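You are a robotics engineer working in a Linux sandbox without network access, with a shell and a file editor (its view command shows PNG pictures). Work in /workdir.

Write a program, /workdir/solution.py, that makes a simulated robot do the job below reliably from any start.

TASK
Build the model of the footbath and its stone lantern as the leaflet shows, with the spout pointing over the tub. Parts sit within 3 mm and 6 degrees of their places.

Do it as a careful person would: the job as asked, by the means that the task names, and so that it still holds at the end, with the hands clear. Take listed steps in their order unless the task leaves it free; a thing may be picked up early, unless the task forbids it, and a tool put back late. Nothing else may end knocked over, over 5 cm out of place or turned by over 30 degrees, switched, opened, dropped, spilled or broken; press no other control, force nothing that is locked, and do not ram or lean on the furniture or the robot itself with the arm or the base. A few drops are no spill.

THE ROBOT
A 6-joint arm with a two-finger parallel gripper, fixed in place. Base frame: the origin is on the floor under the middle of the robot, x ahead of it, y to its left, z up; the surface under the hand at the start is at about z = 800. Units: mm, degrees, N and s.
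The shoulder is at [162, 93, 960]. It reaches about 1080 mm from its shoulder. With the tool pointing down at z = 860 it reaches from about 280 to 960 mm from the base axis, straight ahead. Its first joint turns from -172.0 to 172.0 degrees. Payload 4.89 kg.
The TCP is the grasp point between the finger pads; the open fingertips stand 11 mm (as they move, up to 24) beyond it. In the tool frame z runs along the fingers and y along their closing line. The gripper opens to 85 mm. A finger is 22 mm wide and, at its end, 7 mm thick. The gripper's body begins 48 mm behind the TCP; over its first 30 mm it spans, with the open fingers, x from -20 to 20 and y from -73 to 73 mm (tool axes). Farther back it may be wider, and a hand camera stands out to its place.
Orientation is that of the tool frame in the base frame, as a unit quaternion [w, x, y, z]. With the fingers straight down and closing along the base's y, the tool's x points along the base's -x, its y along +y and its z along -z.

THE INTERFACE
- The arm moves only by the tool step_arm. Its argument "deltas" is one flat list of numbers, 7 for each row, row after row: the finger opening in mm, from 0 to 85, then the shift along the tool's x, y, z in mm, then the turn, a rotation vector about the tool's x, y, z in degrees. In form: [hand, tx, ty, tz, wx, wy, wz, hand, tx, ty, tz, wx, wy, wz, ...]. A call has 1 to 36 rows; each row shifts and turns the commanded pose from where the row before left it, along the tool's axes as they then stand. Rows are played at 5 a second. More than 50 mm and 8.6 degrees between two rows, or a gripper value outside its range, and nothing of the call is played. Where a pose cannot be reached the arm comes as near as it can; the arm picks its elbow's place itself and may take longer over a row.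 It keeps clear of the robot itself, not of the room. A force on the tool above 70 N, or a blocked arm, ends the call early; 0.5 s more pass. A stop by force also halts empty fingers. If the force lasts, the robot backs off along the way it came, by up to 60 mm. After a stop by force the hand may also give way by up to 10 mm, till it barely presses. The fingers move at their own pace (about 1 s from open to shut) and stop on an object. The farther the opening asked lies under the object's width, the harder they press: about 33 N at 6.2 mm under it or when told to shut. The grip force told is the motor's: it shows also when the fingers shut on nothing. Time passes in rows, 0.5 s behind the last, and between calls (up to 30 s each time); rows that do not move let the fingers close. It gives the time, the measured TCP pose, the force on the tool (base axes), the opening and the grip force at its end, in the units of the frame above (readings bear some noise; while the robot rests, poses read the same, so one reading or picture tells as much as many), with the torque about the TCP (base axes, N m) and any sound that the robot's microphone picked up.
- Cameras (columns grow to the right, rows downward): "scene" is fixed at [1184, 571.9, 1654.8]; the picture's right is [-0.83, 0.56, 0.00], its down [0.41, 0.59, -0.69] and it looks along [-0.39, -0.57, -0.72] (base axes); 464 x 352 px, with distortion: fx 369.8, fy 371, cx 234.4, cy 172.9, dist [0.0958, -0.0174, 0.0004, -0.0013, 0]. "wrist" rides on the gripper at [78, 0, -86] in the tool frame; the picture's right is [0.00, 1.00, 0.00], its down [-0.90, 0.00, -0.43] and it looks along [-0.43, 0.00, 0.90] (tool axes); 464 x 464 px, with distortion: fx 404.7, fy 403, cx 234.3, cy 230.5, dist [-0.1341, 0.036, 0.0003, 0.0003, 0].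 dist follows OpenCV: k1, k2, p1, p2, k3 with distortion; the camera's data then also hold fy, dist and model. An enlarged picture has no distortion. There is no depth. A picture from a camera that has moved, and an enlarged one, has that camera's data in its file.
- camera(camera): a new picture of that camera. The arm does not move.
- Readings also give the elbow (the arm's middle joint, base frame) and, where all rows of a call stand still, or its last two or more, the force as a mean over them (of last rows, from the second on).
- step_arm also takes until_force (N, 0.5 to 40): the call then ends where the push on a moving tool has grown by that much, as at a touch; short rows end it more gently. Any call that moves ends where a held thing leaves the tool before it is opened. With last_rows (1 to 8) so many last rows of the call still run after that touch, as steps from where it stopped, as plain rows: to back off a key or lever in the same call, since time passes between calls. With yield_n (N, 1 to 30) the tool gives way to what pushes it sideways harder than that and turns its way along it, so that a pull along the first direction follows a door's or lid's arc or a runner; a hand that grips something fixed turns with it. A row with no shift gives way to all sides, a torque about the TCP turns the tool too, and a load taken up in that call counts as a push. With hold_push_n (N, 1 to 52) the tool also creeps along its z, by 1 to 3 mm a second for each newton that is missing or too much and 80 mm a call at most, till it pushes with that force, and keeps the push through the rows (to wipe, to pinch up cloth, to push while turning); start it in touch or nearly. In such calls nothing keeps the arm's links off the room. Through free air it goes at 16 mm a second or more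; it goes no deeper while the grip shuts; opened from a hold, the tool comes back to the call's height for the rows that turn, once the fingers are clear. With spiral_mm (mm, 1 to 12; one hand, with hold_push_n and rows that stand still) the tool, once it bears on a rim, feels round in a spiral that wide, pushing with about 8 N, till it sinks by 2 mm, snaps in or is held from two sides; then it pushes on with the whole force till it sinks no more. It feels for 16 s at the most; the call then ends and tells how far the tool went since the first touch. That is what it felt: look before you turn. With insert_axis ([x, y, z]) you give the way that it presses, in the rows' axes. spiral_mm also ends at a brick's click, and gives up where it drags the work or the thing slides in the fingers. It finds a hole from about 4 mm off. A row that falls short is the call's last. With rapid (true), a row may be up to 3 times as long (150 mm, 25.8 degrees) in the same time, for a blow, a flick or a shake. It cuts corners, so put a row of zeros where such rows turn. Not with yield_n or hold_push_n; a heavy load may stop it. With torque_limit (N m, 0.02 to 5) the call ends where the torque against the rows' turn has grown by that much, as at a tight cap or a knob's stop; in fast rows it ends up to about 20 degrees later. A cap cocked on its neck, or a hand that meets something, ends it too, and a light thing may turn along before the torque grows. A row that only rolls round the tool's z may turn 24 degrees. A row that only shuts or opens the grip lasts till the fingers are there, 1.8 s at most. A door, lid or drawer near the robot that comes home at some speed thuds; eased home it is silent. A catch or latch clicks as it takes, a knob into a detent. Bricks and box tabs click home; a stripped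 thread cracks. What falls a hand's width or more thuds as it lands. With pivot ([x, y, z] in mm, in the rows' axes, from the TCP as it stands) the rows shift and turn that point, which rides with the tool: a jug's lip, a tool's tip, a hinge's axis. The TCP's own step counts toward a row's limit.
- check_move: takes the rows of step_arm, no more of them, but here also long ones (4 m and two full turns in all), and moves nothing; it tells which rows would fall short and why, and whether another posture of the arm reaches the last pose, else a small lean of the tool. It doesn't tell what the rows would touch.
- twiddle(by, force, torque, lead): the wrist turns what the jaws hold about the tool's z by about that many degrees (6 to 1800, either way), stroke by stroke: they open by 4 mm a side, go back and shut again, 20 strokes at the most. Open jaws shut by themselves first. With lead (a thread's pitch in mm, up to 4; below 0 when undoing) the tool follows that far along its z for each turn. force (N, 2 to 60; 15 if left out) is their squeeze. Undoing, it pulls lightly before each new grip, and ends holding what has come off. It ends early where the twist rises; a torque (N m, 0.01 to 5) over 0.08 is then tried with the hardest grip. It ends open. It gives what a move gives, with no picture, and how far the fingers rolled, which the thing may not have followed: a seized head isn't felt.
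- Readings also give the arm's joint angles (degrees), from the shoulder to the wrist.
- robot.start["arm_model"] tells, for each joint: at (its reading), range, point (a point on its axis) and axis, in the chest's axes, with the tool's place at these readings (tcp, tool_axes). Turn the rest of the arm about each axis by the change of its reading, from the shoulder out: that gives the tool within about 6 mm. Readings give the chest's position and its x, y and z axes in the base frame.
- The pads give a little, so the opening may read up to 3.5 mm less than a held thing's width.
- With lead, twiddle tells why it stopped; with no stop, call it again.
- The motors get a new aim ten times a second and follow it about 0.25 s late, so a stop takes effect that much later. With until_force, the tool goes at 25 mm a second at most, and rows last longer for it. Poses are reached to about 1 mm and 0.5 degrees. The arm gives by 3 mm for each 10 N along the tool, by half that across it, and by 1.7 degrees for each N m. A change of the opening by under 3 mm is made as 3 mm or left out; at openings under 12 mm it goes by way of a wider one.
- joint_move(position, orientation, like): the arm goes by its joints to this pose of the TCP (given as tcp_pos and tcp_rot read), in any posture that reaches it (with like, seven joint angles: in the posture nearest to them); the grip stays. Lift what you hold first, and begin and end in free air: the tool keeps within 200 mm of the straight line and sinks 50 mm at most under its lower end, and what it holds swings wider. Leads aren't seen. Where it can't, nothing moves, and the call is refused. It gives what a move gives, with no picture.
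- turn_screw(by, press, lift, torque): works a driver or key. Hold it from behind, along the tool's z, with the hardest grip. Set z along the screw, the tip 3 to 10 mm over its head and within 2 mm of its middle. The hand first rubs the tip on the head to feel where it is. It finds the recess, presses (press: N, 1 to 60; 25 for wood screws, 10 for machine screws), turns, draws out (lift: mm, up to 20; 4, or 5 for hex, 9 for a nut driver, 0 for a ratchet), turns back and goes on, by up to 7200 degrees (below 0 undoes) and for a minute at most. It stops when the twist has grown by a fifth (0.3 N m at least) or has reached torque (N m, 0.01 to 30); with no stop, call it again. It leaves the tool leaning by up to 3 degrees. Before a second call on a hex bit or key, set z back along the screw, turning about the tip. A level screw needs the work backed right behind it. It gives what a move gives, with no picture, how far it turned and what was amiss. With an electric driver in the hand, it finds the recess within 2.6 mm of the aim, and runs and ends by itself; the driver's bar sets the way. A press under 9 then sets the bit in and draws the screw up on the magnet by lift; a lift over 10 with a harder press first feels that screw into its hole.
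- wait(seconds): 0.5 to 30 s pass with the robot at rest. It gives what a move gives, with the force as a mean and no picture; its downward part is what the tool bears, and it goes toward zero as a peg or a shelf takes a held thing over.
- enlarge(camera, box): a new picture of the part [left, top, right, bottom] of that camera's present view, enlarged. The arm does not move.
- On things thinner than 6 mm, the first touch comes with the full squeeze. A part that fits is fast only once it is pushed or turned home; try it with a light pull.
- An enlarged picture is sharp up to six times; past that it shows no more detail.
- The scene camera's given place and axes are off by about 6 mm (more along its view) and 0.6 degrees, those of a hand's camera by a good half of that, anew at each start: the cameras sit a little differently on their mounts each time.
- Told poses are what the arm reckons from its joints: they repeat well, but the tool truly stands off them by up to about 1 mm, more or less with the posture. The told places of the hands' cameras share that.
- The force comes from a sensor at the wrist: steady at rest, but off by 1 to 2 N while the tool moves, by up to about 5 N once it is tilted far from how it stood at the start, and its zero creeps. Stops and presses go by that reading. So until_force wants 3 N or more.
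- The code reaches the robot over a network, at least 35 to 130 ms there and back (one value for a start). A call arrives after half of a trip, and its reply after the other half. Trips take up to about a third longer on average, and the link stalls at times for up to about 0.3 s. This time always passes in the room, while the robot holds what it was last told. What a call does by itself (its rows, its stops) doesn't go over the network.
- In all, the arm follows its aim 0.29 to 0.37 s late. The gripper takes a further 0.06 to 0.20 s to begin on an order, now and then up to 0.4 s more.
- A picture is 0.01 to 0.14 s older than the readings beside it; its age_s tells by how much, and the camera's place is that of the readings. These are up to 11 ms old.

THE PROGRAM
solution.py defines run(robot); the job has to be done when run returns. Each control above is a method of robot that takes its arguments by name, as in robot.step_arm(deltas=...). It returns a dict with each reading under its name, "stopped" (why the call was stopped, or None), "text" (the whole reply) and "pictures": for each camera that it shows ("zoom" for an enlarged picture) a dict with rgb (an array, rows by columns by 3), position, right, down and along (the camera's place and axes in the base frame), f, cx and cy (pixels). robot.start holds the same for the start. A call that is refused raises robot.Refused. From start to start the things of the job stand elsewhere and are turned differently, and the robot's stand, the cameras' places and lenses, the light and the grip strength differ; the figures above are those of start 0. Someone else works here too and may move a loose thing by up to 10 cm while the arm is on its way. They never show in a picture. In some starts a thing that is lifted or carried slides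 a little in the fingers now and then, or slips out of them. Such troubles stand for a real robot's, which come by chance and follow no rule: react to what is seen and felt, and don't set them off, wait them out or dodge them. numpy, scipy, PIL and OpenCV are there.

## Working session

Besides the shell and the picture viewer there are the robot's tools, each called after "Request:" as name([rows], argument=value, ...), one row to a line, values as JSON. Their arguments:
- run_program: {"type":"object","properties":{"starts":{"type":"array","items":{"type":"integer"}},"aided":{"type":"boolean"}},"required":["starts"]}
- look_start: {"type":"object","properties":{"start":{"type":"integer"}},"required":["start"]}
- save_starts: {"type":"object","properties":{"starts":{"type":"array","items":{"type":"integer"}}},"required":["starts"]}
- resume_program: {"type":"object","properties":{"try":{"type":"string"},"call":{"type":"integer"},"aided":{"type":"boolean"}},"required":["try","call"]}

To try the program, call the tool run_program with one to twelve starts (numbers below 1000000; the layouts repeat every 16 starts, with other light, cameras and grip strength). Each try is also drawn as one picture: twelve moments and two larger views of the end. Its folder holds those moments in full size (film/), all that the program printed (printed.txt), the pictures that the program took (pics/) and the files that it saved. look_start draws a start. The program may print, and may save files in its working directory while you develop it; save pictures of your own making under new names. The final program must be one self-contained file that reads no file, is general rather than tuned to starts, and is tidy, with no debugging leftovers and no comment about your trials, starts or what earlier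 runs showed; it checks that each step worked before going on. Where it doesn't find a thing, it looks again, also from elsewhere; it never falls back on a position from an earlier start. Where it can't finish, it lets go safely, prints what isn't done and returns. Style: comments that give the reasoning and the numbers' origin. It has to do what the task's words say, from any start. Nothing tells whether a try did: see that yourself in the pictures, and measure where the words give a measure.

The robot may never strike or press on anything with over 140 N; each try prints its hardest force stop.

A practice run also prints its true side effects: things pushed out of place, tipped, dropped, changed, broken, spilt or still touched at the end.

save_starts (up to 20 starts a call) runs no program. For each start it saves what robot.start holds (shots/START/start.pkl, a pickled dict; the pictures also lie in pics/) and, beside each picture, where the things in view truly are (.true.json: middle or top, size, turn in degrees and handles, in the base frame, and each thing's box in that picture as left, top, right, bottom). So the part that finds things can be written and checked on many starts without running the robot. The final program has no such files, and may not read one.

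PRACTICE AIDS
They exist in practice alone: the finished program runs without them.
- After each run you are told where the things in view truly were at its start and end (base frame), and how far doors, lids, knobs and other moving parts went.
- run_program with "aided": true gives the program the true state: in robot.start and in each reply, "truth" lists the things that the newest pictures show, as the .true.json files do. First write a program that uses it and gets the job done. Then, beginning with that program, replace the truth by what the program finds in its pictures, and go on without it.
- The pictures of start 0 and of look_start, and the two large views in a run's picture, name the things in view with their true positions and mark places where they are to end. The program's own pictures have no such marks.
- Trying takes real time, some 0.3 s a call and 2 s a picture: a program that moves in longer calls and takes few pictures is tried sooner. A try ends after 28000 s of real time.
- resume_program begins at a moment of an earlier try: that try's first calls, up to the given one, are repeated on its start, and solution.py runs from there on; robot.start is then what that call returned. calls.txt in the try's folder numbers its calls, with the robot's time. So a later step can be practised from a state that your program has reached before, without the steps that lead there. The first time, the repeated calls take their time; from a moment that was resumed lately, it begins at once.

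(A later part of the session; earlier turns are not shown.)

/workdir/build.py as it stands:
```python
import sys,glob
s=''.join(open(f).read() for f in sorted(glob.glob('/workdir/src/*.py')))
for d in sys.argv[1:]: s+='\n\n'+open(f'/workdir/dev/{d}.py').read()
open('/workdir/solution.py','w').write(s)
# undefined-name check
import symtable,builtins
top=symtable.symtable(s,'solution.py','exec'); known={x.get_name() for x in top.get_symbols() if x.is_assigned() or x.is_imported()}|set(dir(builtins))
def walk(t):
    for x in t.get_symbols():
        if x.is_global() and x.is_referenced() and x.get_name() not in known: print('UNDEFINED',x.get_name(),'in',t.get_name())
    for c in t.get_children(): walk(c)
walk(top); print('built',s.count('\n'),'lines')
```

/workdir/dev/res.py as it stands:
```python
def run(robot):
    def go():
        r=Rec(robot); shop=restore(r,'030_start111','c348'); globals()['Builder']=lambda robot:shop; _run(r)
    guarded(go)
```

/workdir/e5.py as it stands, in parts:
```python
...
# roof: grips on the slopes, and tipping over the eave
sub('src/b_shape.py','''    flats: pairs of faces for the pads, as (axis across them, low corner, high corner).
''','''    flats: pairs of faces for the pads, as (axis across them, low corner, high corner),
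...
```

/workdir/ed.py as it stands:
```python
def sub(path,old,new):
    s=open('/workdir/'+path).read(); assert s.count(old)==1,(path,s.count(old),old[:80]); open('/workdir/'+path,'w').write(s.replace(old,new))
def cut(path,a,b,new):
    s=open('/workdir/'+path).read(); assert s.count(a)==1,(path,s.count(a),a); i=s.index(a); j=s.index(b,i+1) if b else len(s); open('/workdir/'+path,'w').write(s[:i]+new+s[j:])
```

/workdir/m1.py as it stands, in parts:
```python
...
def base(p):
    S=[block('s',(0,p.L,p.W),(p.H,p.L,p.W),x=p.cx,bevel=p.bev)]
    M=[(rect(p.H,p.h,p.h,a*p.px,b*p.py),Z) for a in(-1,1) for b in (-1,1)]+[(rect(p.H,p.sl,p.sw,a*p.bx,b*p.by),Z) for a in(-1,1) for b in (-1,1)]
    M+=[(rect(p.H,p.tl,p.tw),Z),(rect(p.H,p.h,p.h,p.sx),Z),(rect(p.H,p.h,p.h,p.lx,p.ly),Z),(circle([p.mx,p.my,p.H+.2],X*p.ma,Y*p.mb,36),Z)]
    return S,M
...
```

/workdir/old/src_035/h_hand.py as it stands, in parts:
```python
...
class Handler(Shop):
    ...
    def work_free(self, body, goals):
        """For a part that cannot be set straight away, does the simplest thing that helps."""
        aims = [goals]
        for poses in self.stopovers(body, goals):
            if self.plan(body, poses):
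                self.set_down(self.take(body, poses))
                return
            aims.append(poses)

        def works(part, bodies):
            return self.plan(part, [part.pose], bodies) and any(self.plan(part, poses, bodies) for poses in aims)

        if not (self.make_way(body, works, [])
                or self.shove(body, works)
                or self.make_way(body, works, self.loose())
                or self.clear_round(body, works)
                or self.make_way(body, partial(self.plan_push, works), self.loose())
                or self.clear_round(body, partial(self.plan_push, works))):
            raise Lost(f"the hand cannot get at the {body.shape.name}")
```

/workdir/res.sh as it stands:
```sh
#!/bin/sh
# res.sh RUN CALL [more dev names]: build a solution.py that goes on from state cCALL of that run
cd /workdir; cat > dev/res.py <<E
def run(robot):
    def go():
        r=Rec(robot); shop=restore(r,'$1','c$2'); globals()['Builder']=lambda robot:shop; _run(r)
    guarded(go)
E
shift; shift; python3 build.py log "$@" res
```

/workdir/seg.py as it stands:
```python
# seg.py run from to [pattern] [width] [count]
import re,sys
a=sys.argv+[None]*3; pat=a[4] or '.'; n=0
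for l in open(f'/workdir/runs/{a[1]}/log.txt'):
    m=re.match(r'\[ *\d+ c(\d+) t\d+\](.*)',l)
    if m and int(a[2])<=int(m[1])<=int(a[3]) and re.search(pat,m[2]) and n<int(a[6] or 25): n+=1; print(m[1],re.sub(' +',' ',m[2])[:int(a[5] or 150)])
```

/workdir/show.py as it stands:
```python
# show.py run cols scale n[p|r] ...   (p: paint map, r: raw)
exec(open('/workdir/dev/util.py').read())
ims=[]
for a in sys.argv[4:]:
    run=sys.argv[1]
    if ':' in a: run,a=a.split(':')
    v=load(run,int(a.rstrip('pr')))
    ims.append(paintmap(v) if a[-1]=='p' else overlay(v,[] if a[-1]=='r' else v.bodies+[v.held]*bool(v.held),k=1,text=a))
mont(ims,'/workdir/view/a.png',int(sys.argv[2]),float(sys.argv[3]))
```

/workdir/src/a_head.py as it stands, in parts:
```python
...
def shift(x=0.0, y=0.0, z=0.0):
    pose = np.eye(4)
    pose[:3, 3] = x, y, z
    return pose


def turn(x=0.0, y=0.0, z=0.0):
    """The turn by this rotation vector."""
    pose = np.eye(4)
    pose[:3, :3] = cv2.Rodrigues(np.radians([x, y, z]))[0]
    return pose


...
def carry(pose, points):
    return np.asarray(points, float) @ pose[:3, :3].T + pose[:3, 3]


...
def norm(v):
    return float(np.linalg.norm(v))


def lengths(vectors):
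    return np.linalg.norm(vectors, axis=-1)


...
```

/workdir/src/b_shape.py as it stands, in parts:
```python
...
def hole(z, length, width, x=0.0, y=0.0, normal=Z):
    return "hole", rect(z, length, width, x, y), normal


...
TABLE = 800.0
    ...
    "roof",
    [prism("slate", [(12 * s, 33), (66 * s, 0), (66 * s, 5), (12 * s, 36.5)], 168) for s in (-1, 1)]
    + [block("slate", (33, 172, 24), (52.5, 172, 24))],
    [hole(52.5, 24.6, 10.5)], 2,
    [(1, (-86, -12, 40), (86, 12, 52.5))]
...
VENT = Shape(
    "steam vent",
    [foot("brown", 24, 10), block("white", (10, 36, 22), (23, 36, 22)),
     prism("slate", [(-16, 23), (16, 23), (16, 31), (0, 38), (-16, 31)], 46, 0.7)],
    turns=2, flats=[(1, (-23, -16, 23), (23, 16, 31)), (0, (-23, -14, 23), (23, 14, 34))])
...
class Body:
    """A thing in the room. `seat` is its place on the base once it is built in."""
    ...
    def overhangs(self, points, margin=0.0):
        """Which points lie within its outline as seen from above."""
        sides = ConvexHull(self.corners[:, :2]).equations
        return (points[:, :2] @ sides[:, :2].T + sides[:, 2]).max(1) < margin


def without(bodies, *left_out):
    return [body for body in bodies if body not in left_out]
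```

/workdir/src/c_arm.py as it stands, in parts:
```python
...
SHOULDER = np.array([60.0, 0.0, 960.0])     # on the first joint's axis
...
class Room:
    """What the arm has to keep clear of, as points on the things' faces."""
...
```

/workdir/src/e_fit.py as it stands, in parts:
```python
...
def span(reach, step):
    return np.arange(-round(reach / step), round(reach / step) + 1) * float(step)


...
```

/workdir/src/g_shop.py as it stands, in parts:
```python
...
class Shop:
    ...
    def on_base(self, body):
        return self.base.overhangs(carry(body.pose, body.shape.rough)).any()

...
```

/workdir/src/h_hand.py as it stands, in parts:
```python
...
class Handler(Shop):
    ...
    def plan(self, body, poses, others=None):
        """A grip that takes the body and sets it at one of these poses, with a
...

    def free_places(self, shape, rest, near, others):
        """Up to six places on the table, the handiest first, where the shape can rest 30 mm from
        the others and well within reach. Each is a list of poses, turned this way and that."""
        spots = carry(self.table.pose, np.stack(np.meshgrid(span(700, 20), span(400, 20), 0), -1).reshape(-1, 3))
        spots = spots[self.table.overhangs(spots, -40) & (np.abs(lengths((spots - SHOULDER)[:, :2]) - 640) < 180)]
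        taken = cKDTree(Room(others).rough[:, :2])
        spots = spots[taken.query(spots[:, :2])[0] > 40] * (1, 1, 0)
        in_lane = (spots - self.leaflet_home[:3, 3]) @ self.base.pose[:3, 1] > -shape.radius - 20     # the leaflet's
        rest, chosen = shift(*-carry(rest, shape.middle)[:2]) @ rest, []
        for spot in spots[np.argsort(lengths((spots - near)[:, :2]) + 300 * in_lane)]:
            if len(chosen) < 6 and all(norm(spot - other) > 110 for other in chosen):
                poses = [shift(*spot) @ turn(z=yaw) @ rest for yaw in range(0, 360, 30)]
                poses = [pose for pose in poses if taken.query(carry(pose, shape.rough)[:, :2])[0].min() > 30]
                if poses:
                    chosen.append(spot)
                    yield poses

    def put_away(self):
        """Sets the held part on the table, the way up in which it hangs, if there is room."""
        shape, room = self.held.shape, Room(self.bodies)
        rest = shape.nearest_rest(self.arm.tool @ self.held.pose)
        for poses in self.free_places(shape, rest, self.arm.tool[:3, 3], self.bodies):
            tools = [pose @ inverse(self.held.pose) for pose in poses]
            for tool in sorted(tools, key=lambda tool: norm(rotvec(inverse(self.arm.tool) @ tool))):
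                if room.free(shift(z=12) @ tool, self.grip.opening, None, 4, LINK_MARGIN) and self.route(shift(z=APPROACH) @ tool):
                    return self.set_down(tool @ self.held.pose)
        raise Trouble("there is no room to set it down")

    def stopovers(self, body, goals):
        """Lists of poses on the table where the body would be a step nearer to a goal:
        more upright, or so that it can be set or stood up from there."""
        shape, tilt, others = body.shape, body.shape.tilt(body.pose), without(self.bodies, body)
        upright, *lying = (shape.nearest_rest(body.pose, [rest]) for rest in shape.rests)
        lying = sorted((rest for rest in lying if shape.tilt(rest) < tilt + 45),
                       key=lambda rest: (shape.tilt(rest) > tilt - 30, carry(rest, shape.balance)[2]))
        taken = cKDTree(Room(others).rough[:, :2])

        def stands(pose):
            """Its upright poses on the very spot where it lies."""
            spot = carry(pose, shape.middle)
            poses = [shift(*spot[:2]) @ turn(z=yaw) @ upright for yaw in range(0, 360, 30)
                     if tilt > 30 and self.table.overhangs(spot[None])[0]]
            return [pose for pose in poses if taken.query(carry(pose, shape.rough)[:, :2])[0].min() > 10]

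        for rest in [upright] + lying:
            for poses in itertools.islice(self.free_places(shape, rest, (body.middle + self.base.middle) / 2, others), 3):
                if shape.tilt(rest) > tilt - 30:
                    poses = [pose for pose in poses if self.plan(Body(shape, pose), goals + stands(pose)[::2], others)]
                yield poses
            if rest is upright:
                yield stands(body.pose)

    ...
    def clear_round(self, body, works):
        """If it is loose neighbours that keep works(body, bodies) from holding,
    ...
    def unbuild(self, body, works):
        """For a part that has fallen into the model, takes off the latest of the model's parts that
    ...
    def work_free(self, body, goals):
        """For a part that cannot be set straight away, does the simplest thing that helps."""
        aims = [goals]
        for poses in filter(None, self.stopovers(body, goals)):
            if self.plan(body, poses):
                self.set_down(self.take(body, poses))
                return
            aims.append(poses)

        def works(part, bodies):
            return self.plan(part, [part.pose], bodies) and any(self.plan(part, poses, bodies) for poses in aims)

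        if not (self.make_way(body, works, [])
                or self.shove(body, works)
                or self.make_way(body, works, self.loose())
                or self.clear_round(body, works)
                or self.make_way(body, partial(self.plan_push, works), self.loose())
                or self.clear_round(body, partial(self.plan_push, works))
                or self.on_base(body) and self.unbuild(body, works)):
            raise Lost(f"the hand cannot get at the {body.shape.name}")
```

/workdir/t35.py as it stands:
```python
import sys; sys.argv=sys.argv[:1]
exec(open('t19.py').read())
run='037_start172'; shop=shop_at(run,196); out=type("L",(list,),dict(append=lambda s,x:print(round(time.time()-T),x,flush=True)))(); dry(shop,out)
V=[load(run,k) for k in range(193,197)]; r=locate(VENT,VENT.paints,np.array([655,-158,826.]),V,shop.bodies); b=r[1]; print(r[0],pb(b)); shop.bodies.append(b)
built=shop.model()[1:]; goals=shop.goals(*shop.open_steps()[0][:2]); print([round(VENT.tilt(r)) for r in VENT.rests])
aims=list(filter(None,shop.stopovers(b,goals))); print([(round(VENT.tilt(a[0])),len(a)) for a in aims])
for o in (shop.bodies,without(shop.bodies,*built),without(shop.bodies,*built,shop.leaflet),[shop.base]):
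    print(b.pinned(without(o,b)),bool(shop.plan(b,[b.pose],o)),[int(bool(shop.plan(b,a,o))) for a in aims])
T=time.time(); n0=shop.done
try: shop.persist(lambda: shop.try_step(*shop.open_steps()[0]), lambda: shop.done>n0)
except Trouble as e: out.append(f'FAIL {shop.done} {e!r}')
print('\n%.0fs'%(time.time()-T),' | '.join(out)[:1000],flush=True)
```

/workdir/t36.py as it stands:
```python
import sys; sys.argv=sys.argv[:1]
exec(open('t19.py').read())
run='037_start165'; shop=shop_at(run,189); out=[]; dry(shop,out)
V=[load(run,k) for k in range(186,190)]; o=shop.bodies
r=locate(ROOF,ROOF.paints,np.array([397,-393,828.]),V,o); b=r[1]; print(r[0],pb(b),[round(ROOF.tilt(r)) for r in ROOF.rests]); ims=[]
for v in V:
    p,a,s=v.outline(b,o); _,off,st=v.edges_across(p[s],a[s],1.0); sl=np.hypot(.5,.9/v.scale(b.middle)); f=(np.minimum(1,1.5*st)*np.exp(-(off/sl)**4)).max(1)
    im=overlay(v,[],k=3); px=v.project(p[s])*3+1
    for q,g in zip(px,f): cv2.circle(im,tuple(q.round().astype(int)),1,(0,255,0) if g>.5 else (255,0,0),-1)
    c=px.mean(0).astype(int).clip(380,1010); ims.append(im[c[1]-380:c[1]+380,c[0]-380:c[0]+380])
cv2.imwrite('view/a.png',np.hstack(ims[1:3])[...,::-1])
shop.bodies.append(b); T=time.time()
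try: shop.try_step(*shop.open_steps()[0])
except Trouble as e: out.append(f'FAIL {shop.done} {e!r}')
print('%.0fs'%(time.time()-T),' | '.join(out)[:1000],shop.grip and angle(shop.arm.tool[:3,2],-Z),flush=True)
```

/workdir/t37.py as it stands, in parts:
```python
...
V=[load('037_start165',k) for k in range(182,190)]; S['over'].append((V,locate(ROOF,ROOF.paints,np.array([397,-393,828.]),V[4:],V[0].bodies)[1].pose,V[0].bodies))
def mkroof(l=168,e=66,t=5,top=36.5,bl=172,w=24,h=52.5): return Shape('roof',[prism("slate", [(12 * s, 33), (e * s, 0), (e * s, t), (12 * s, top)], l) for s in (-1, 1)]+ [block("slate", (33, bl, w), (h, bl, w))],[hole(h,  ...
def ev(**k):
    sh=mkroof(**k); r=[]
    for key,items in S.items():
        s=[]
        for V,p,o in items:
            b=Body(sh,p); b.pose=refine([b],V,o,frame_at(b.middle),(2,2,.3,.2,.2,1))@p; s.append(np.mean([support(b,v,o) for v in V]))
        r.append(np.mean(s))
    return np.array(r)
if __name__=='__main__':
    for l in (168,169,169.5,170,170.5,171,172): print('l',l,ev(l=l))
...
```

View /workdir/view/a.png

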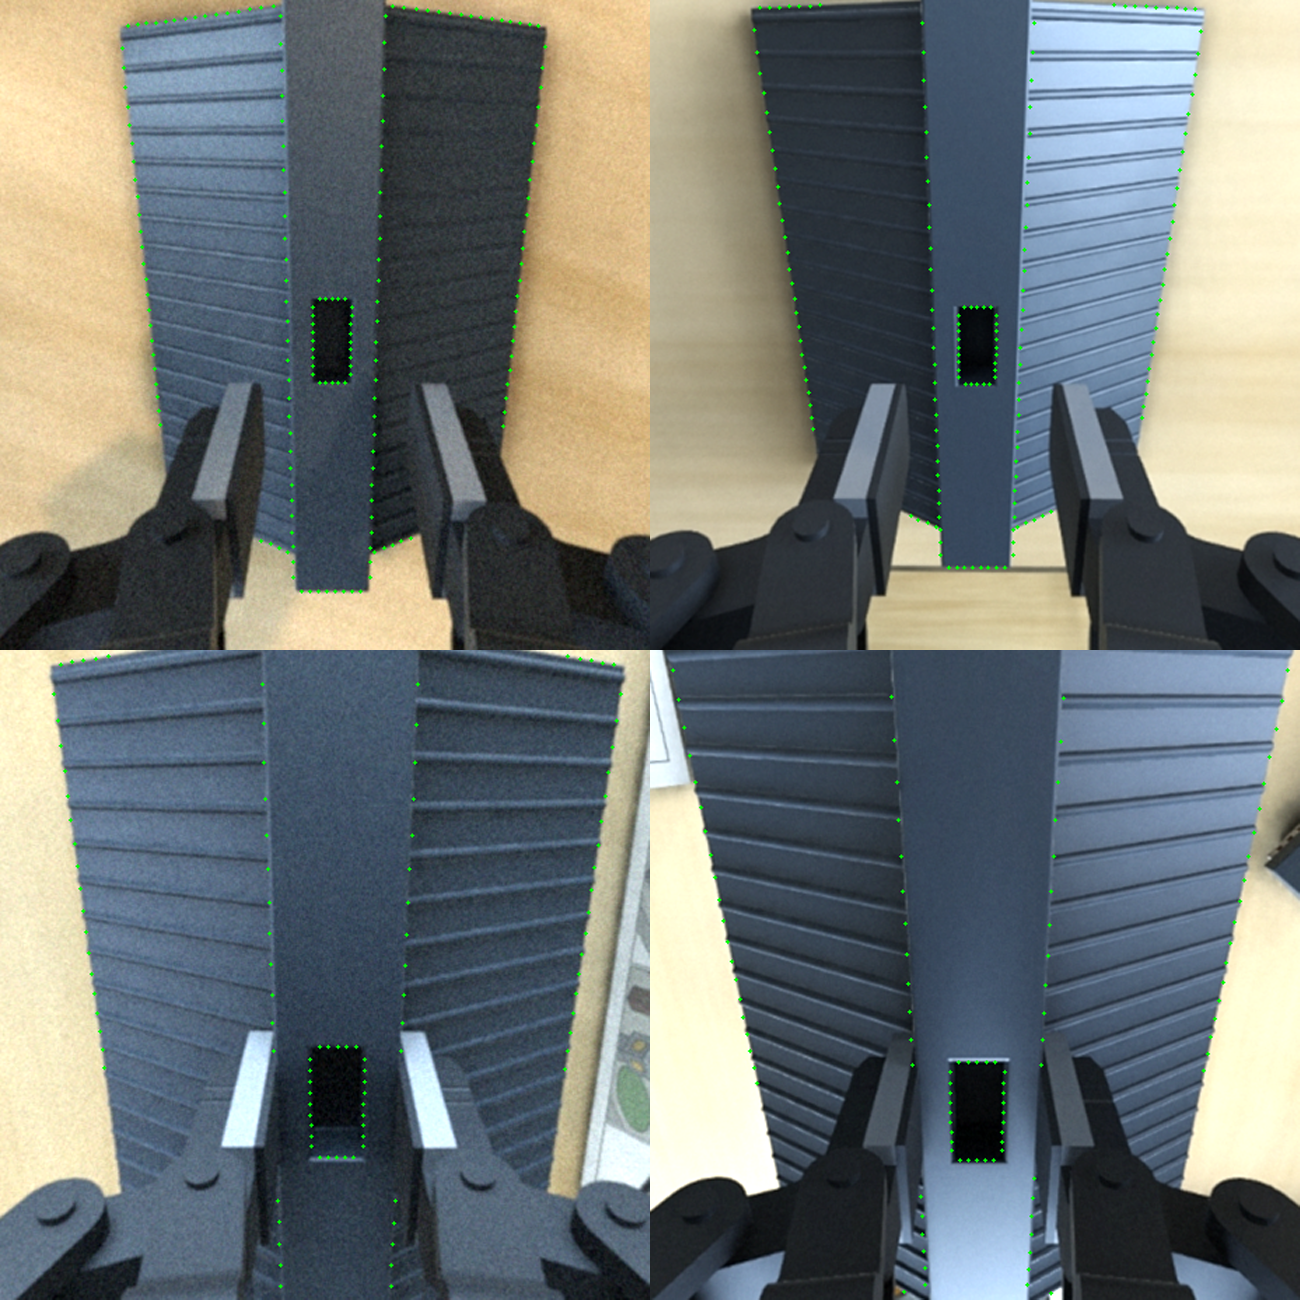

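```bash
cd /workdir && export OMP_NUM_THREADS=1 OPENBLAS_NUM_THREADS=1; cat > t38.py <<'E'
exec(open('t37.py').read().split("if __name__")[0].replace('h=52.5)','h=52.5,a=24.6,c=10.5)').replace('hole(h, 24.6, 10.5)','hole(h,a,c)'))
for a in (24.2,24.6,25,25.4,25.8): print(a,*[ev(l=172,w=24.5,a=a,c=c) for c in (10.5,11,11.4)])
E
python3 t38.py; cat o1.txt | tail -n +8; grep -h -A3 "plan roof" runs/032*/log.txt | grep took | cut -d']' -f2 | cut -c1-20 | tr '\n' ' '; for r in runs/03[02]_*; do sed -n '/STEP 15/,/STEP 16/p' $r/log.txt | grep "took" | tail -1 | sed 's/.*opening//' | cut -c1-6; done | tr '\n' ' '
```

```text
24.2 [0.92 0.86 0.77] [0.91 0.85 0.77] [0.9  0.84 0.77]
24.6 [0.93 0.89 0.77] [0.92 0.88 0.77] [0.91 0.87 0.77]
25 [0.93 0.91 0.77] [0.92 0.91 0.77] [0.9  0.9  0.77]
25.4 [0.93 0.91 0.77] [0.92 0.9  0.77] [0.9  0.89 0.77]
25.8 [0.92 0.9  0.77] [0.91 0.9  0.77] [0.9  0.89 0.77]
 took; opening 24.0   took; opening 24.0   took; opening 24.0   took; opening 24.1   took; opening 23.9   took; opening 24.0   took; opening 23.9   took; opening 24.1   took; opening 23.9   took; opening 24.0   took; opening 24.0   23.9   24.1   24.0   23.9   24.0   24.0   24.0   24.1   23.9   24.0   23.9   24.1   23.9   24.0   24.0  
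```

```bash
cd /workdir && export OMP_NUM_THREADS=1 OPENBLAS_NUM_THREADS=1; python3 - <<'E'
from ed import sub,cut
sub('src/b_shape.py','(12 * s, 36.5)], 168)','(12 * s, 36.5)], 172)')
sub('src/b_shape.py','hole(52.5, 24.6, 10.5)','hole(52.5, 25.2, 10.6)')
E
tail -n +8 o1.txt; tail -3 runs/037_start172/log.txt | cut -c1-60; grep -n "LOCATE" runs/037_start172/log.txt | tail -1 | cut -c1-40; pkill -f t35.py; cat > t39.py <<'E'
exec(open('t35.py').read().split("for o in (shop")[0])
import cProfile,pstats
c=Body(VENT,shift(0,-60)@b.pose)
pr=cProfile.Profile(); pr.enable(); print([int(bool(shop.plan(c,a,without(shop.bodies,b)))) for a in [[c.pose]]+aims]); pr.disable()
pstats.Stats(pr).sort_stats('cumtime').print_stats(14)
E
timeout 500 python3 t39.py | cut -c1-130 | grep -v '^$' | tail -19
```

```text
[1087 c475 t817] EVENT unbuild False steam vent [ 655.2 -153
[1102 c476 t850] face [675. -43. 869.] 380 True roll 67.7 15
[1102 c476 t850] END 16
388:[ 653 c475 t817] LOCATE steam vent [
[1, 0, 0, 0, 0, 0, 0, 0, 0, 0, 0, 0, 0]
         2660310 function calls (2659170 primitive calls) in 2.512 seconds
   Ordered by: cumulative time
   List reduced from 135 to 14 due to restriction <14>
   ncalls  tottime  percall  cumtime  percall filename:lineno(function)
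       13    0.001    0.000    2.511    0.193 /workdir/src/h_hand.py:13(plan)
       13    0.013    0.001    2.360    0.182 /workdir/src/f_grip.py:97(choose_grip)
     7509    0.007    0.000    1.012    0.000 /workdir/src/f_grip.py:73(cost)
     2069    0.035    0.000    1.005    0.000 /workdir/src/f_grip.py:80(_gap)
      400    0.012    0.000    0.918    0.002 /workdir/src/h_hand.py:21(penalty)
      800    0.043    0.000    0.855    0.001 /workdir/src/d_view.py:50(hidden)
     1459    0.001    0.000    0.658    0.000 {built-in method builtins.any}
     3060    0.002    0.000    0.658    0.000 /workdir/src/f_grip.py:85(<genexpr>)
     1602    0.352    0.000    0.656    0.000 /workdir/src/c_arm.py:134(link_gap)
    18816    0.040    0.000    0.414    0.000 /workdir/src/f_grip.py:69(lean_cost)
    18818    0.065    0.000    0.374    0.000 /workdir/src/a_head.py:67(angle)
    40844    0.093    0.000    0.263    0.000 /workdir/src/a_head.py:20(unit)
```

```bash
cd /workdir && python3 - <<'E'
from ed import sub,cut
sub('src/h_hand.py','''                or self.clear_round(body, partial(self.plan_push, works))
                or self.on_base(body) and self.unbuild(body, works)):''','''                or self.clear_round(body, partial(self.plan_push, works))):''')
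sub('src/h_hand.py','''                or self.clear_round(body, works)
''','''                or self.clear_round(body, works)
                or self.on_base(body) and self.unbuild(body, works)
''')
E
for s in 165 167 172; do grep -A2 DEVDROP runs/037_start$s/log.txt | tail -3 | cut -c1-70; done; ls runs/037_start165/v/c45*; ./res.sh 037_start165 456
```

```text
[ 612 c455 t768] DEVDROP roof [  2.27 -19.26 250.12]
[ 614 c456 t770] EVENT Dropped('dev')
[ 614 c456 t770] STEP 15 roof
[ 724 c474 t851] DEVDROP roof [-56.35  36.52 249.47]
[ 726 c475 t852] EVENT Dropped('dev')
[ 726 c475 t852] STEP 15 roof
[ 619 c455 t786] DEVDROP steam vent [-176.84   54.05  191.84]
[ 621 c456 t788] EVENT Dropped('dev')
[ 621 c456 t788] STEP 16 steam vent
runs/037_start165/v/c454.pkl
runs/037_start165/v/c456.pkl
built 2331 lines
```

Request:
resume_program(try="037_start165", call=456, aided=true)

```text
start 165: the program ran to its end; ended at 1762 s after 524 calls; force stops 0; side effects: fb roof on the floor; picture: runs/038_start165/film.png
truly, at the start (base frame, mm): model tub middle [758.0, -20.0, 808.0], turned -136.0 degrees; model bench middle [708.0, -416.0, 813.0], turned 36.0 degrees; model bench middle [355.0, -422.0, 813.0], turned 59.0 degrees; model post middle [770.0, -191.0, 855.0], turned -135.0 degrees; model post middle [735.0, -226.0, 855.0], turned -135.0 degrees; model post middle [700.0, -261.0, 855.0], turned -135.0 degrees; model post middle [664.0, -297.0, 855.0], turned -135.0 degrees; bamboo spout middle [468.0, -347.0, 820.0], turned -104.0 degrees; short beam middle [244.0, -583.0, 805.0], turned -130.0 degrees; white gable middle [721.0, -176.0, 833.0], turned -135.0 degrees; short beam middle [386.0, -689.0, 805.0], turned 160.0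 degrees; white gable middle [650.0, -247.0, 833.0], turned -135.0 degrees; long beam middle [198.0, -515.0, 805.0], turned 38.0 degrees; long beam middle [98.0, -690.0, 805.0], turned -132.0 degrees; long beam middle [165.0, -754.0, 805.0], turned -134.0 degrees; model roof middle [284.0, -884.0, 827.0], turned -24.0 degrees
truly, at the end (base frame, mm): model tub middle [521.0, -503.0, 820.0], turned -135.0 degrees; model bench middle [496.0, -480.0, 825.0], turned 45.0 degrees; model bench middle [545.0, -528.0, 825.0], turned 45.0 degrees; model post middle [532.0, -434.0, 855.0], turned -135.0 degrees; model post middle [450.0, -516.0, 855.0], turned -135.0 degrees; model post middle [591.0, -493.0, 855.0], turned -135.0 degrees; model post middle [510.0, -575.0, 855.0], turned -135.0 degrees; bamboo spout middle [549.0, -476.0, 828.0], turned -135.0 degrees; short beam middle [480.0, -545.0, 885.0], turned -45.0 degrees; white gable middle [562.0, -463.0, 906.0], turned -45.0 degrees; short beam middle [562.0, -463.0, 885.0], turned -45.0 degrees; white gable middle [480.0, -545.0, 906.0], turned 135.0 degrees; long beam middle [550.0, -533.0, 896.0], turned 45.0 degrees; long beam middle [521.0, -504.0, 927.0], turned -135.0 degrees; long beam middle [491.0, -474.0, 896.0], turned -135.0 degrees; model roof middle [36.0, -297.0, 28.0], turned -7.0 degrees
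Stopped, as it was not found. Not set: roof, steam vent, stone pillar, light box, stone hat
15:c470 Trouble('it is no longer where it was') | 15:c484 Trouble('it is no longer where it was') | 15:c503 park roof [ 403.1 -398.6  869.4] yaw -120.0 tilt 56
```

```bash
cd /workdir && python3 seg.py 038_start165 456 520 'track|LOCATE|took|inhand|lower|until|plan' 200 20; N=$(grep -o "inhand v[0-9]*" runs/038_start165/log.txt | head -1 | tr -dc 0-9); python3 show.py 038_start165 4 0.75 $((N-7)) $((N-1)) $N $((N+1))
```

```text
468  LOCATE roof [ 380. -376. 802.] [182, 183, 184, 185] 0.71 roof [ 397.4 -393.5 827.6] yaw 38.9 tilt 139 TRUE off [ 0.6 -0.5 0.4] tilt 138 (mine 139) 4.0s
468  plan roof [ 397.4 -393.5 827.6] yaw 38.9 tilt 139 w 4.4 at [ 8.9 -66.36 2.28] lean [34, 69] cost 3.33 rolls [-88, -19] 0.9s
470  track v186 0.61 roof [ 397.8 -394.2 827.6] yaw 39.0 tilt 139 moved [ 0.4 -0.68 -0.02] TRUE off [0.2 0.2 0.4] tilt 138 (mine 139)
471  step_arm 6 {'until_force': 15} -> - tcp [ 393.3 -335.5 961.3] F [-0.19 -0.58 -0.24] op 12.8 
482  LOCATE roof [ 415. -395. 802.] [188, 189, 190, 191] 0.73 roof [ 397.6 -393.5 827.6] yaw 38.9 tilt 139 TRUE off [ 0.4 -0.5 0.4] tilt 138 (mine 139) 4.0s
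482  plan roof [ 397.6 -393.5 827.6] yaw 38.9 tilt 139 w 4.4 at [ 8.9 -66.36 2.28] lean [34, 69] cost 3.33 rolls [-88, -19] 0.9s
484  track v192 0.58 roof [ 397.8 -394.2 827.6] yaw 39.0 tilt 139 moved [ 0.2 -0.68 -0.03] TRUE off [0.2 0.2 0.4] tilt 138 (mine 139)
485  step_arm 6 {'until_force': 15} -> - tcp [ 393.8 -336.1 961.1] F [-0.03 -0.41 -0.03] op 12.8 
496  LOCATE roof [ 415. -395. 802.] [194, 195, 196, 197] 0.72 roof [ 397.6 -393.6 827.6] yaw 38.9 tilt 139 TRUE off [ 0.4 -0.4 0.4] tilt 138 (mine 139) 4.4s
496  plan roof [ 397.6 -393.6 827.6] yaw 38.9 tilt 139 w 4.4 at [ 8.9 -66.36 2.28] lean [34, 69] cost 3.33 rolls [-88, -19] 0.9s
498  track v198 0.78 roof [ 397.9 -394.1 827.6] yaw 38.8 tilt 139 moved [ 0.36 -0.53 -0.03] TRUE off [0.1 0.1 0.4] tilt 138 (mine 139)
498  plan roof [ 397.9 -394.1 827.6] yaw 38.8 tilt 139 w 4.4 at [ 8.9 -66.36 2.28] lean [34, 69] cost 3.33 rolls [-88, -19] 1.0s
500  step_arm 8 {'until_force': 5} -> - tcp [ 383.8 -361.5 889.4] F [ 0.26 -0.86 0.48] op 12.5 
501  track v199 0.80 roof [ 397.8 -393.8 827.6] yaw 38.6 tilt 139 moved [-0.12 0.37 -0.02] TRUE off [ 0.2 -0.2 0.4] tilt 138 (mine 139)
503  took; opening 4.8 held vs grip [ 0.22 0. 0.28 0. -0.04 0. ]
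505  inhand v200 [-0.94 -0.02 4.54 -0.11 0.11 -0.22] sup 0.72 TRUE off [-3.8 0.1 2.6] tilt 56 (mine 56) 0.5s
507  step_arm 14 {'until_force': 3} -> stopped in row 12: touch tcp [ 345.4 -377.2 909.7] F [ 2.1 -1. -0.4] op 4.8 
507  lower 3: proud 1.8 off [ 0.24 -0.13]
510  track v201 0.23 roof [ 400.4 -394.9 869.4] yaw -129.4 tilt 56 moved [-2.71 3.7 -0. ] TRUE off [-345.4 126.9 -795.4] tilt 154 (mine 56)
```

View /workdir/view/a.png

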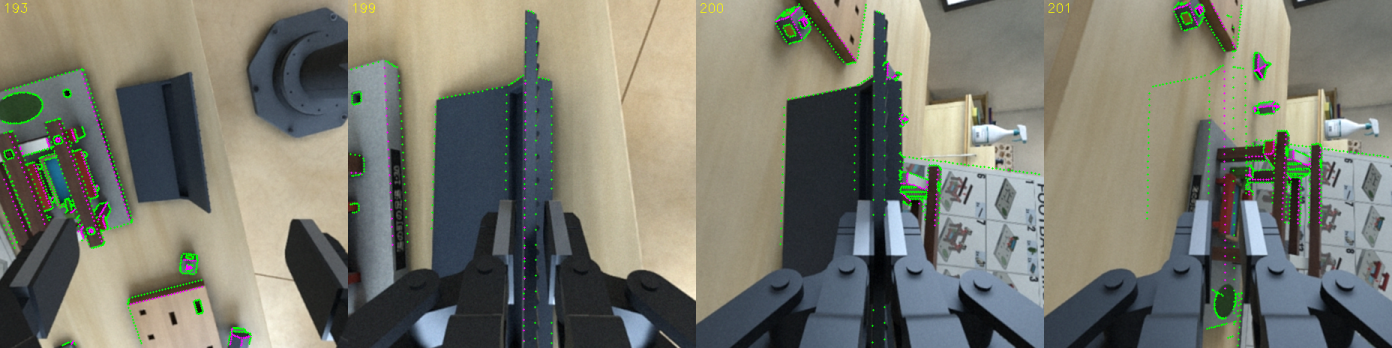

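```bash
cd /workdir && export OMP_NUM_THREADS=1 OPENBLAS_NUM_THREADS=1; python3 - <<'E'
from ed import sub,cut
sub('src/b_shape.py','[(12 * s, 33), (66 * s, 0)','[(9.5 * s, 34.5), (66 * s, 0)')
sub('src/h_hand.py','''        the others and well within reach. Each is a list of poses, turned this way and that."""''','''        the others, well inside the edge and within reach. Each is a list of poses, turned this way and that."""''')
sub('src/h_hand.py','''        spots = spots[self.table.overhangs(spots, -40) & (np.abs(lengths((spots - SHOULDER)[:, :2]) - 640) < 180)]
''','''        in_reach = np.abs(lengths((spots - SHOULDER)[:, :2]) - 640) < 180
        spots = spots[in_reach & self.table.overhangs(spots, -shape.radius - 15)]
''')
E
(timeout 560 python3 t19.py 0 4 7 > o1.txt 2>&1 & timeout 560 python3 t36.py > o2.txt 2>&1;  timeout 500 python3 t19.py 6 9 >> o2.txt 2>&1; wait); cat o1.txt o2.txt; ./res.sh 037_start165 456
```

```text
0 28s 1:slide 333 | FAIL 1 Lost("the roof is in the leaflet's way")
4 53s 1:slide 154 | spout lean 45 | long beam lean 30 | 20:slide 0
7 59s 3:slide 279 | FAIL 3 Lost("the roof is in the leaflet's way")
0.7323384504249897 roof [ 397.5 -393.8  827.6] yaw 38.9 tilt 139 [0, 139, 90, 180, 56]
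2s 15:park roof [ 317.9 -596.4  869.4] yaw -60.0 tilt 56 65.0
6 92s 13:park gable [ 779.4 -273.3  825.5] yaw 180.0 tilt 0 | 14:slide -149 | 19:slide -29 | stone hat lean 37 | 20:slide 0
9 166s 3:slide -350 | 3:park stone hat [ 625.1 -471.   813.5] yaw 30.0 tilt 0 | 16:park steam vent [ 665.8 -311.2  819. ] yaw 30.0 tilt 0 | 17:slide 68 | 20:slide 0
built 2332 lines
```

```bash
cd /workdir && export OMP_NUM_THREADS=1 OPENBLAS_NUM_THREADS=1; python3 - <<'E'
from ed import sub,cut
cut('src/h_hand.py','    def free_places(','    def put_away(','''    def has_room(self, shape, pose, taken, gap):
        """Whether the shape would keep that gap from the points taken, and stay on the table should it tip over."""
        points = carry(pose, shape.rough)
        return taken.query(points[:, :2])[0].min() > gap and self.table.overhangs(points, 0.6 * (TABLE - points[:, 2])).all()

    def free_places(self, shape, rest, near, others):
        """Up to six places on the table, the handiest first, where the shape can rest 30 mm from
        the others and well within reach. Each is a list of poses, turned this way and that."""
        spots = carry(self.table.pose, np.stack(np.meshgrid(span(700, 20), span(400, 20), 0), -1).reshape(-1, 3))
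        spots = spots[self.table.overhangs(spots, -40) & (np.abs(lengths((spots - SHOULDER)[:, :2]) - 640) < 180)]
        taken = cKDTree(Room(others).rough[:, :2])
        spots = spots[taken.query(spots[:, :2])[0] > 40] * (1, 1, 0)
        in_lane = (spots - self.leaflet_home[:3, 3]) @ self.base.pose[:3, 1] > -shape.radius - 20     # the leaflet's
        rest, chosen = shift(*-carry(rest, shape.middle)[:2]) @ rest, []
        for spot in spots[np.argsort(lengths((spots - near)[:, :2]) + 300 * in_lane)]:
            if len(chosen) < 6 and all(norm(spot - other) > 110 for other in chosen):
                poses = [shift(*spot) @ turn(z=yaw) @ rest for yaw in range(0, 360, 30)]
                poses = [pose for pose in poses if self.has_room(shape, pose, taken, 30)]
                if poses:
                    chosen.append(spot)
                    yield poses

''')
cut('src/h_hand.py','            spot = carry(pose, shape.middle)\n','        for rest in [upright] + lying:','''            poses = [shift(*carry(pose, shape.middle)[:2]) @ turn(z=yaw) @ upright for yaw in range(0, 360, 30)]
            return [pose for pose in poses if tilt > 30 and self.has_room(shape, pose, taken, 10)]

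''')
E
(timeout 560 python3 t19.py 0 4 7 > o1.txt 2>&1 & timeout 560 python3 t36.py > o2.txt 2>&1;  timeout 500 python3 t19.py 6 9 >> o2.txt 2>&1; wait); cat o1.txt o2.txt; ./res.sh 037_start165 456
```

```text
0 77s 1:slide 333 | 1:park roof [ 590.8 -481.7  826.2] yaw 180.0 tilt 0 | shove long beam [923.  218.  805.5] yaw 99.0 tilt 0 [-73. -18.   0.] lean 20 | 20:slide 0
4 48s 1:slide 154 | spout lean 45 | long beam lean 30 | 20:slide 0
7 88s 3:slide 279 | 3:park roof [ 463.  -451.1  826.2] yaw 0.0 tilt 0 | 20:slide 0
0.7323384504249897 roof [ 397.5 -393.8  827.6] yaw 38.9 tilt 139 [0, 139, 90, 180, 56]
2s 15:park roof [ 332.  -610.6  869.4] yaw -60.0 tilt 56 65.0
6 90s 13:park gable [ 779.4 -273.3  825.5] yaw 180.0 tilt 0 | 14:slide -149 | 19:slide -29 | stone hat lean 37 | 20:slide 0
9 150s 3:slide -350 | 3:park stone hat [ 625.1 -471.   813.5] yaw 30.0 tilt 0 | 16:park steam vent [ 665.8 -311.2  819. ] yaw 30.0 tilt 0 | 17:slide 68 | 20:slide 0
built 2334 lines
```

Request:
resume_program(try="037_start165", call=456, aided=true)

```text
start 165: the program ran to its end; ended at 1014 s after 132 calls; force stops 0; side effects: none; picture: runs/039_start165/film.png
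truly, at the start (base frame, mm): model tub middle [758.0, -20.0, 808.0], turned -136.0 degrees; model bench middle [708.0, -416.0, 813.0], turned 36.0 degrees; model bench middle [355.0, -422.0, 813.0], turned 59.0 degrees; model post middle [770.0, -191.0, 855.0], turned -135.0 degrees; model post middle [735.0, -226.0, 855.0], turned -135.0 degrees; model post middle [700.0, -261.0, 855.0], turned -135.0 degrees; model post middle [664.0, -297.0, 855.0], turned -135.0 degrees; bamboo spout middle [468.0, -347.0, 820.0], turned -104.0 degrees; short beam middle [244.0, -583.0, 805.0], turned -130.0 degrees; white gable middle [721.0, -176.0, 833.0], turned -135.0 degrees; short beam middle [386.0, -689.0, 805.0], turned 160.0 degrees; white gable middle [650.0, -247.0, 833.0], turned -135.0 degrees; long beam middle [198.0, -515.0, 805.0], turned 38.0 degrees; long beam middle [98.0, -690.0, 805.0], turned -132.0 degrees; long beam middle [165.0, -754.0, 805.0], turned -134.0 degrees; model roof middle [284.0, -884.0, 827.0], turned -24.0 degrees
truly, at the end (base frame, mm): model tub middle [521.0, -503.0, 820.0], turned -135.0 degrees; model bench middle [496.0, -480.0, 825.0], turned 45.0 degrees; model post middle [532.0, -433.0, 855.0], turned -135.0 degrees; model post middle [450.0, -515.0, 855.0], turned -135.0 degrees; model post middle [591.0, -493.0, 855.0], turned -135.0 degrees; model roof middle [521.0, -504.0, 920.0], turned 45.0 degrees; steam vent middle [521.0, -504.0, 956.0], turned 45.0 degrees; stone pillar middle [411.0, -552.0, 831.0], turned -45.0 degrees; stone light box middle [411.0, -551.0, 859.0], turned -135.0 degrees; stone hat middle [411.0, -551.0, 879.0], turned -46.0 degrees; model base middle [505.0, -519.0, 809.0], turned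 -135.0 degrees; leaflet middle [641.0, -701.0, 933.0], turned -134.0 degrees
The footbath and its lantern are built.
15:c475 park roof [ 332.  -610.6  869.4] yaw -60.0 tilt 56
```

```bash
cd /workdir; ./res.sh 037_start172 456
```

```text
built 2334 lines
```

Request:
resume_program(try="037_start172", call=456, aided=true)

```text
start 172: the program ran to its end; ended at 1264 s after 186 calls; force stops 0; side effects: none; picture: runs/040_start172/film.png
truly, at the start (base frame, mm): model tub middle [793.0, -236.0, 808.0], turned 56.0 degrees; model bench middle [871.0, -191.0, 813.0], turned -93.0 degrees; model bench middle [853.0, -71.0, 813.0], turned 19.0 degrees; model post middle [730.0, -479.0, 855.0], turned 87.0 degrees; model post middle [732.0, -429.0, 855.0], turned 87.0 degrees; model post middle [735.0, -380.0, 855.0], turned 87.0 degrees; model post middle [738.0, -330.0, 855.0], turned 87.0 degrees; bamboo spout middle [760.0, -597.0, 820.0], turned -28.0 degrees; short beam middle [844.0, 15.0, 805.0], turned -8.0 degrees; white gable middle [776.0, -457.0, 833.0], turned 87.0 degrees; short beam middle [671.0, 157.0, 805.0], turned 25.0 degrees; white gable middle [782.0, -357.0, 833.0], turned 87.0 degrees; long beam middle [853.0, 296.0, 805.0], turned -86.0 degrees; long beam middle [701.0, 287.0, 805.0], turned 83.0 degrees; long beam middle [789.0, 317.0, 805.0], turned 84.0 degrees; model roof middle [552.0, 334.0, 827.0], turned 116.0 degrees
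truly, at the end (base frame, mm): model tub middle [675.0, -64.0, 820.0], turned 90.0 degrees; model bench middle [709.0, -64.0, 825.0], turned -90.0 degrees; model post middle [718.0, -122.0, 855.0], turned 90.0 degrees; model post middle [717.0, -6.0, 855.0], turned 90.0 degrees; model post middle [634.0, -123.0, 855.0], turned 90.0 degrees; bamboo spout middle [676.0, -104.0, 828.0], turned 90.0 degrees; model roof middle [676.0, -65.0, 920.0], turned 90.0 degrees; steam vent middle [676.0, -65.0, 956.0], turned -90.0 degrees; stone pillar middle [719.0, 48.0, 831.0], turned -180.0 degrees; stone light box middle [719.0, 47.0, 859.0], turned 90.0 degrees; stone hat middle [719.0, 48.0, 879.0], turned -180.0 degrees; model base middle [675.0, -42.0, 809.0], turned 90.0 degrees; leaflet middle [435.0, -32.0, 933.0], turned 94.0 degrees
The footbath and its lantern are built.
16:c468 shove False steam vent [ 655.3 -153.1  835.4] yaw -76.8 tilt | 16:c468 slide 174.0 | 16:c479 unbuild True steam vent [ 655.3 -153.1  835.4] yaw -76.8 til | 16:c479 shove False steam vent [ 655.3 -153.1  835.4] yaw -76.8 tilt | 15:c486 park roof [676.4 176.3 826.2] yaw 180.0 tilt 0 | 15:c493 unbuild True steam vent [ 655.3 -153.1  835.4] yaw -76.8 til | 15:c498 shove True steam vent [ 655.3 -153.1  835.4] yaw -76.8 tilt  | 16:c534 park steam vent [ 695.7 -223.8  813.5] yaw 60.0 tilt 69 |
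```

```bash
cd /workdir; cp -r src old/src_041; rm -rf runs/02[0-9]_*/v; python3 build.py log
```

```text
built 2328 lines
```

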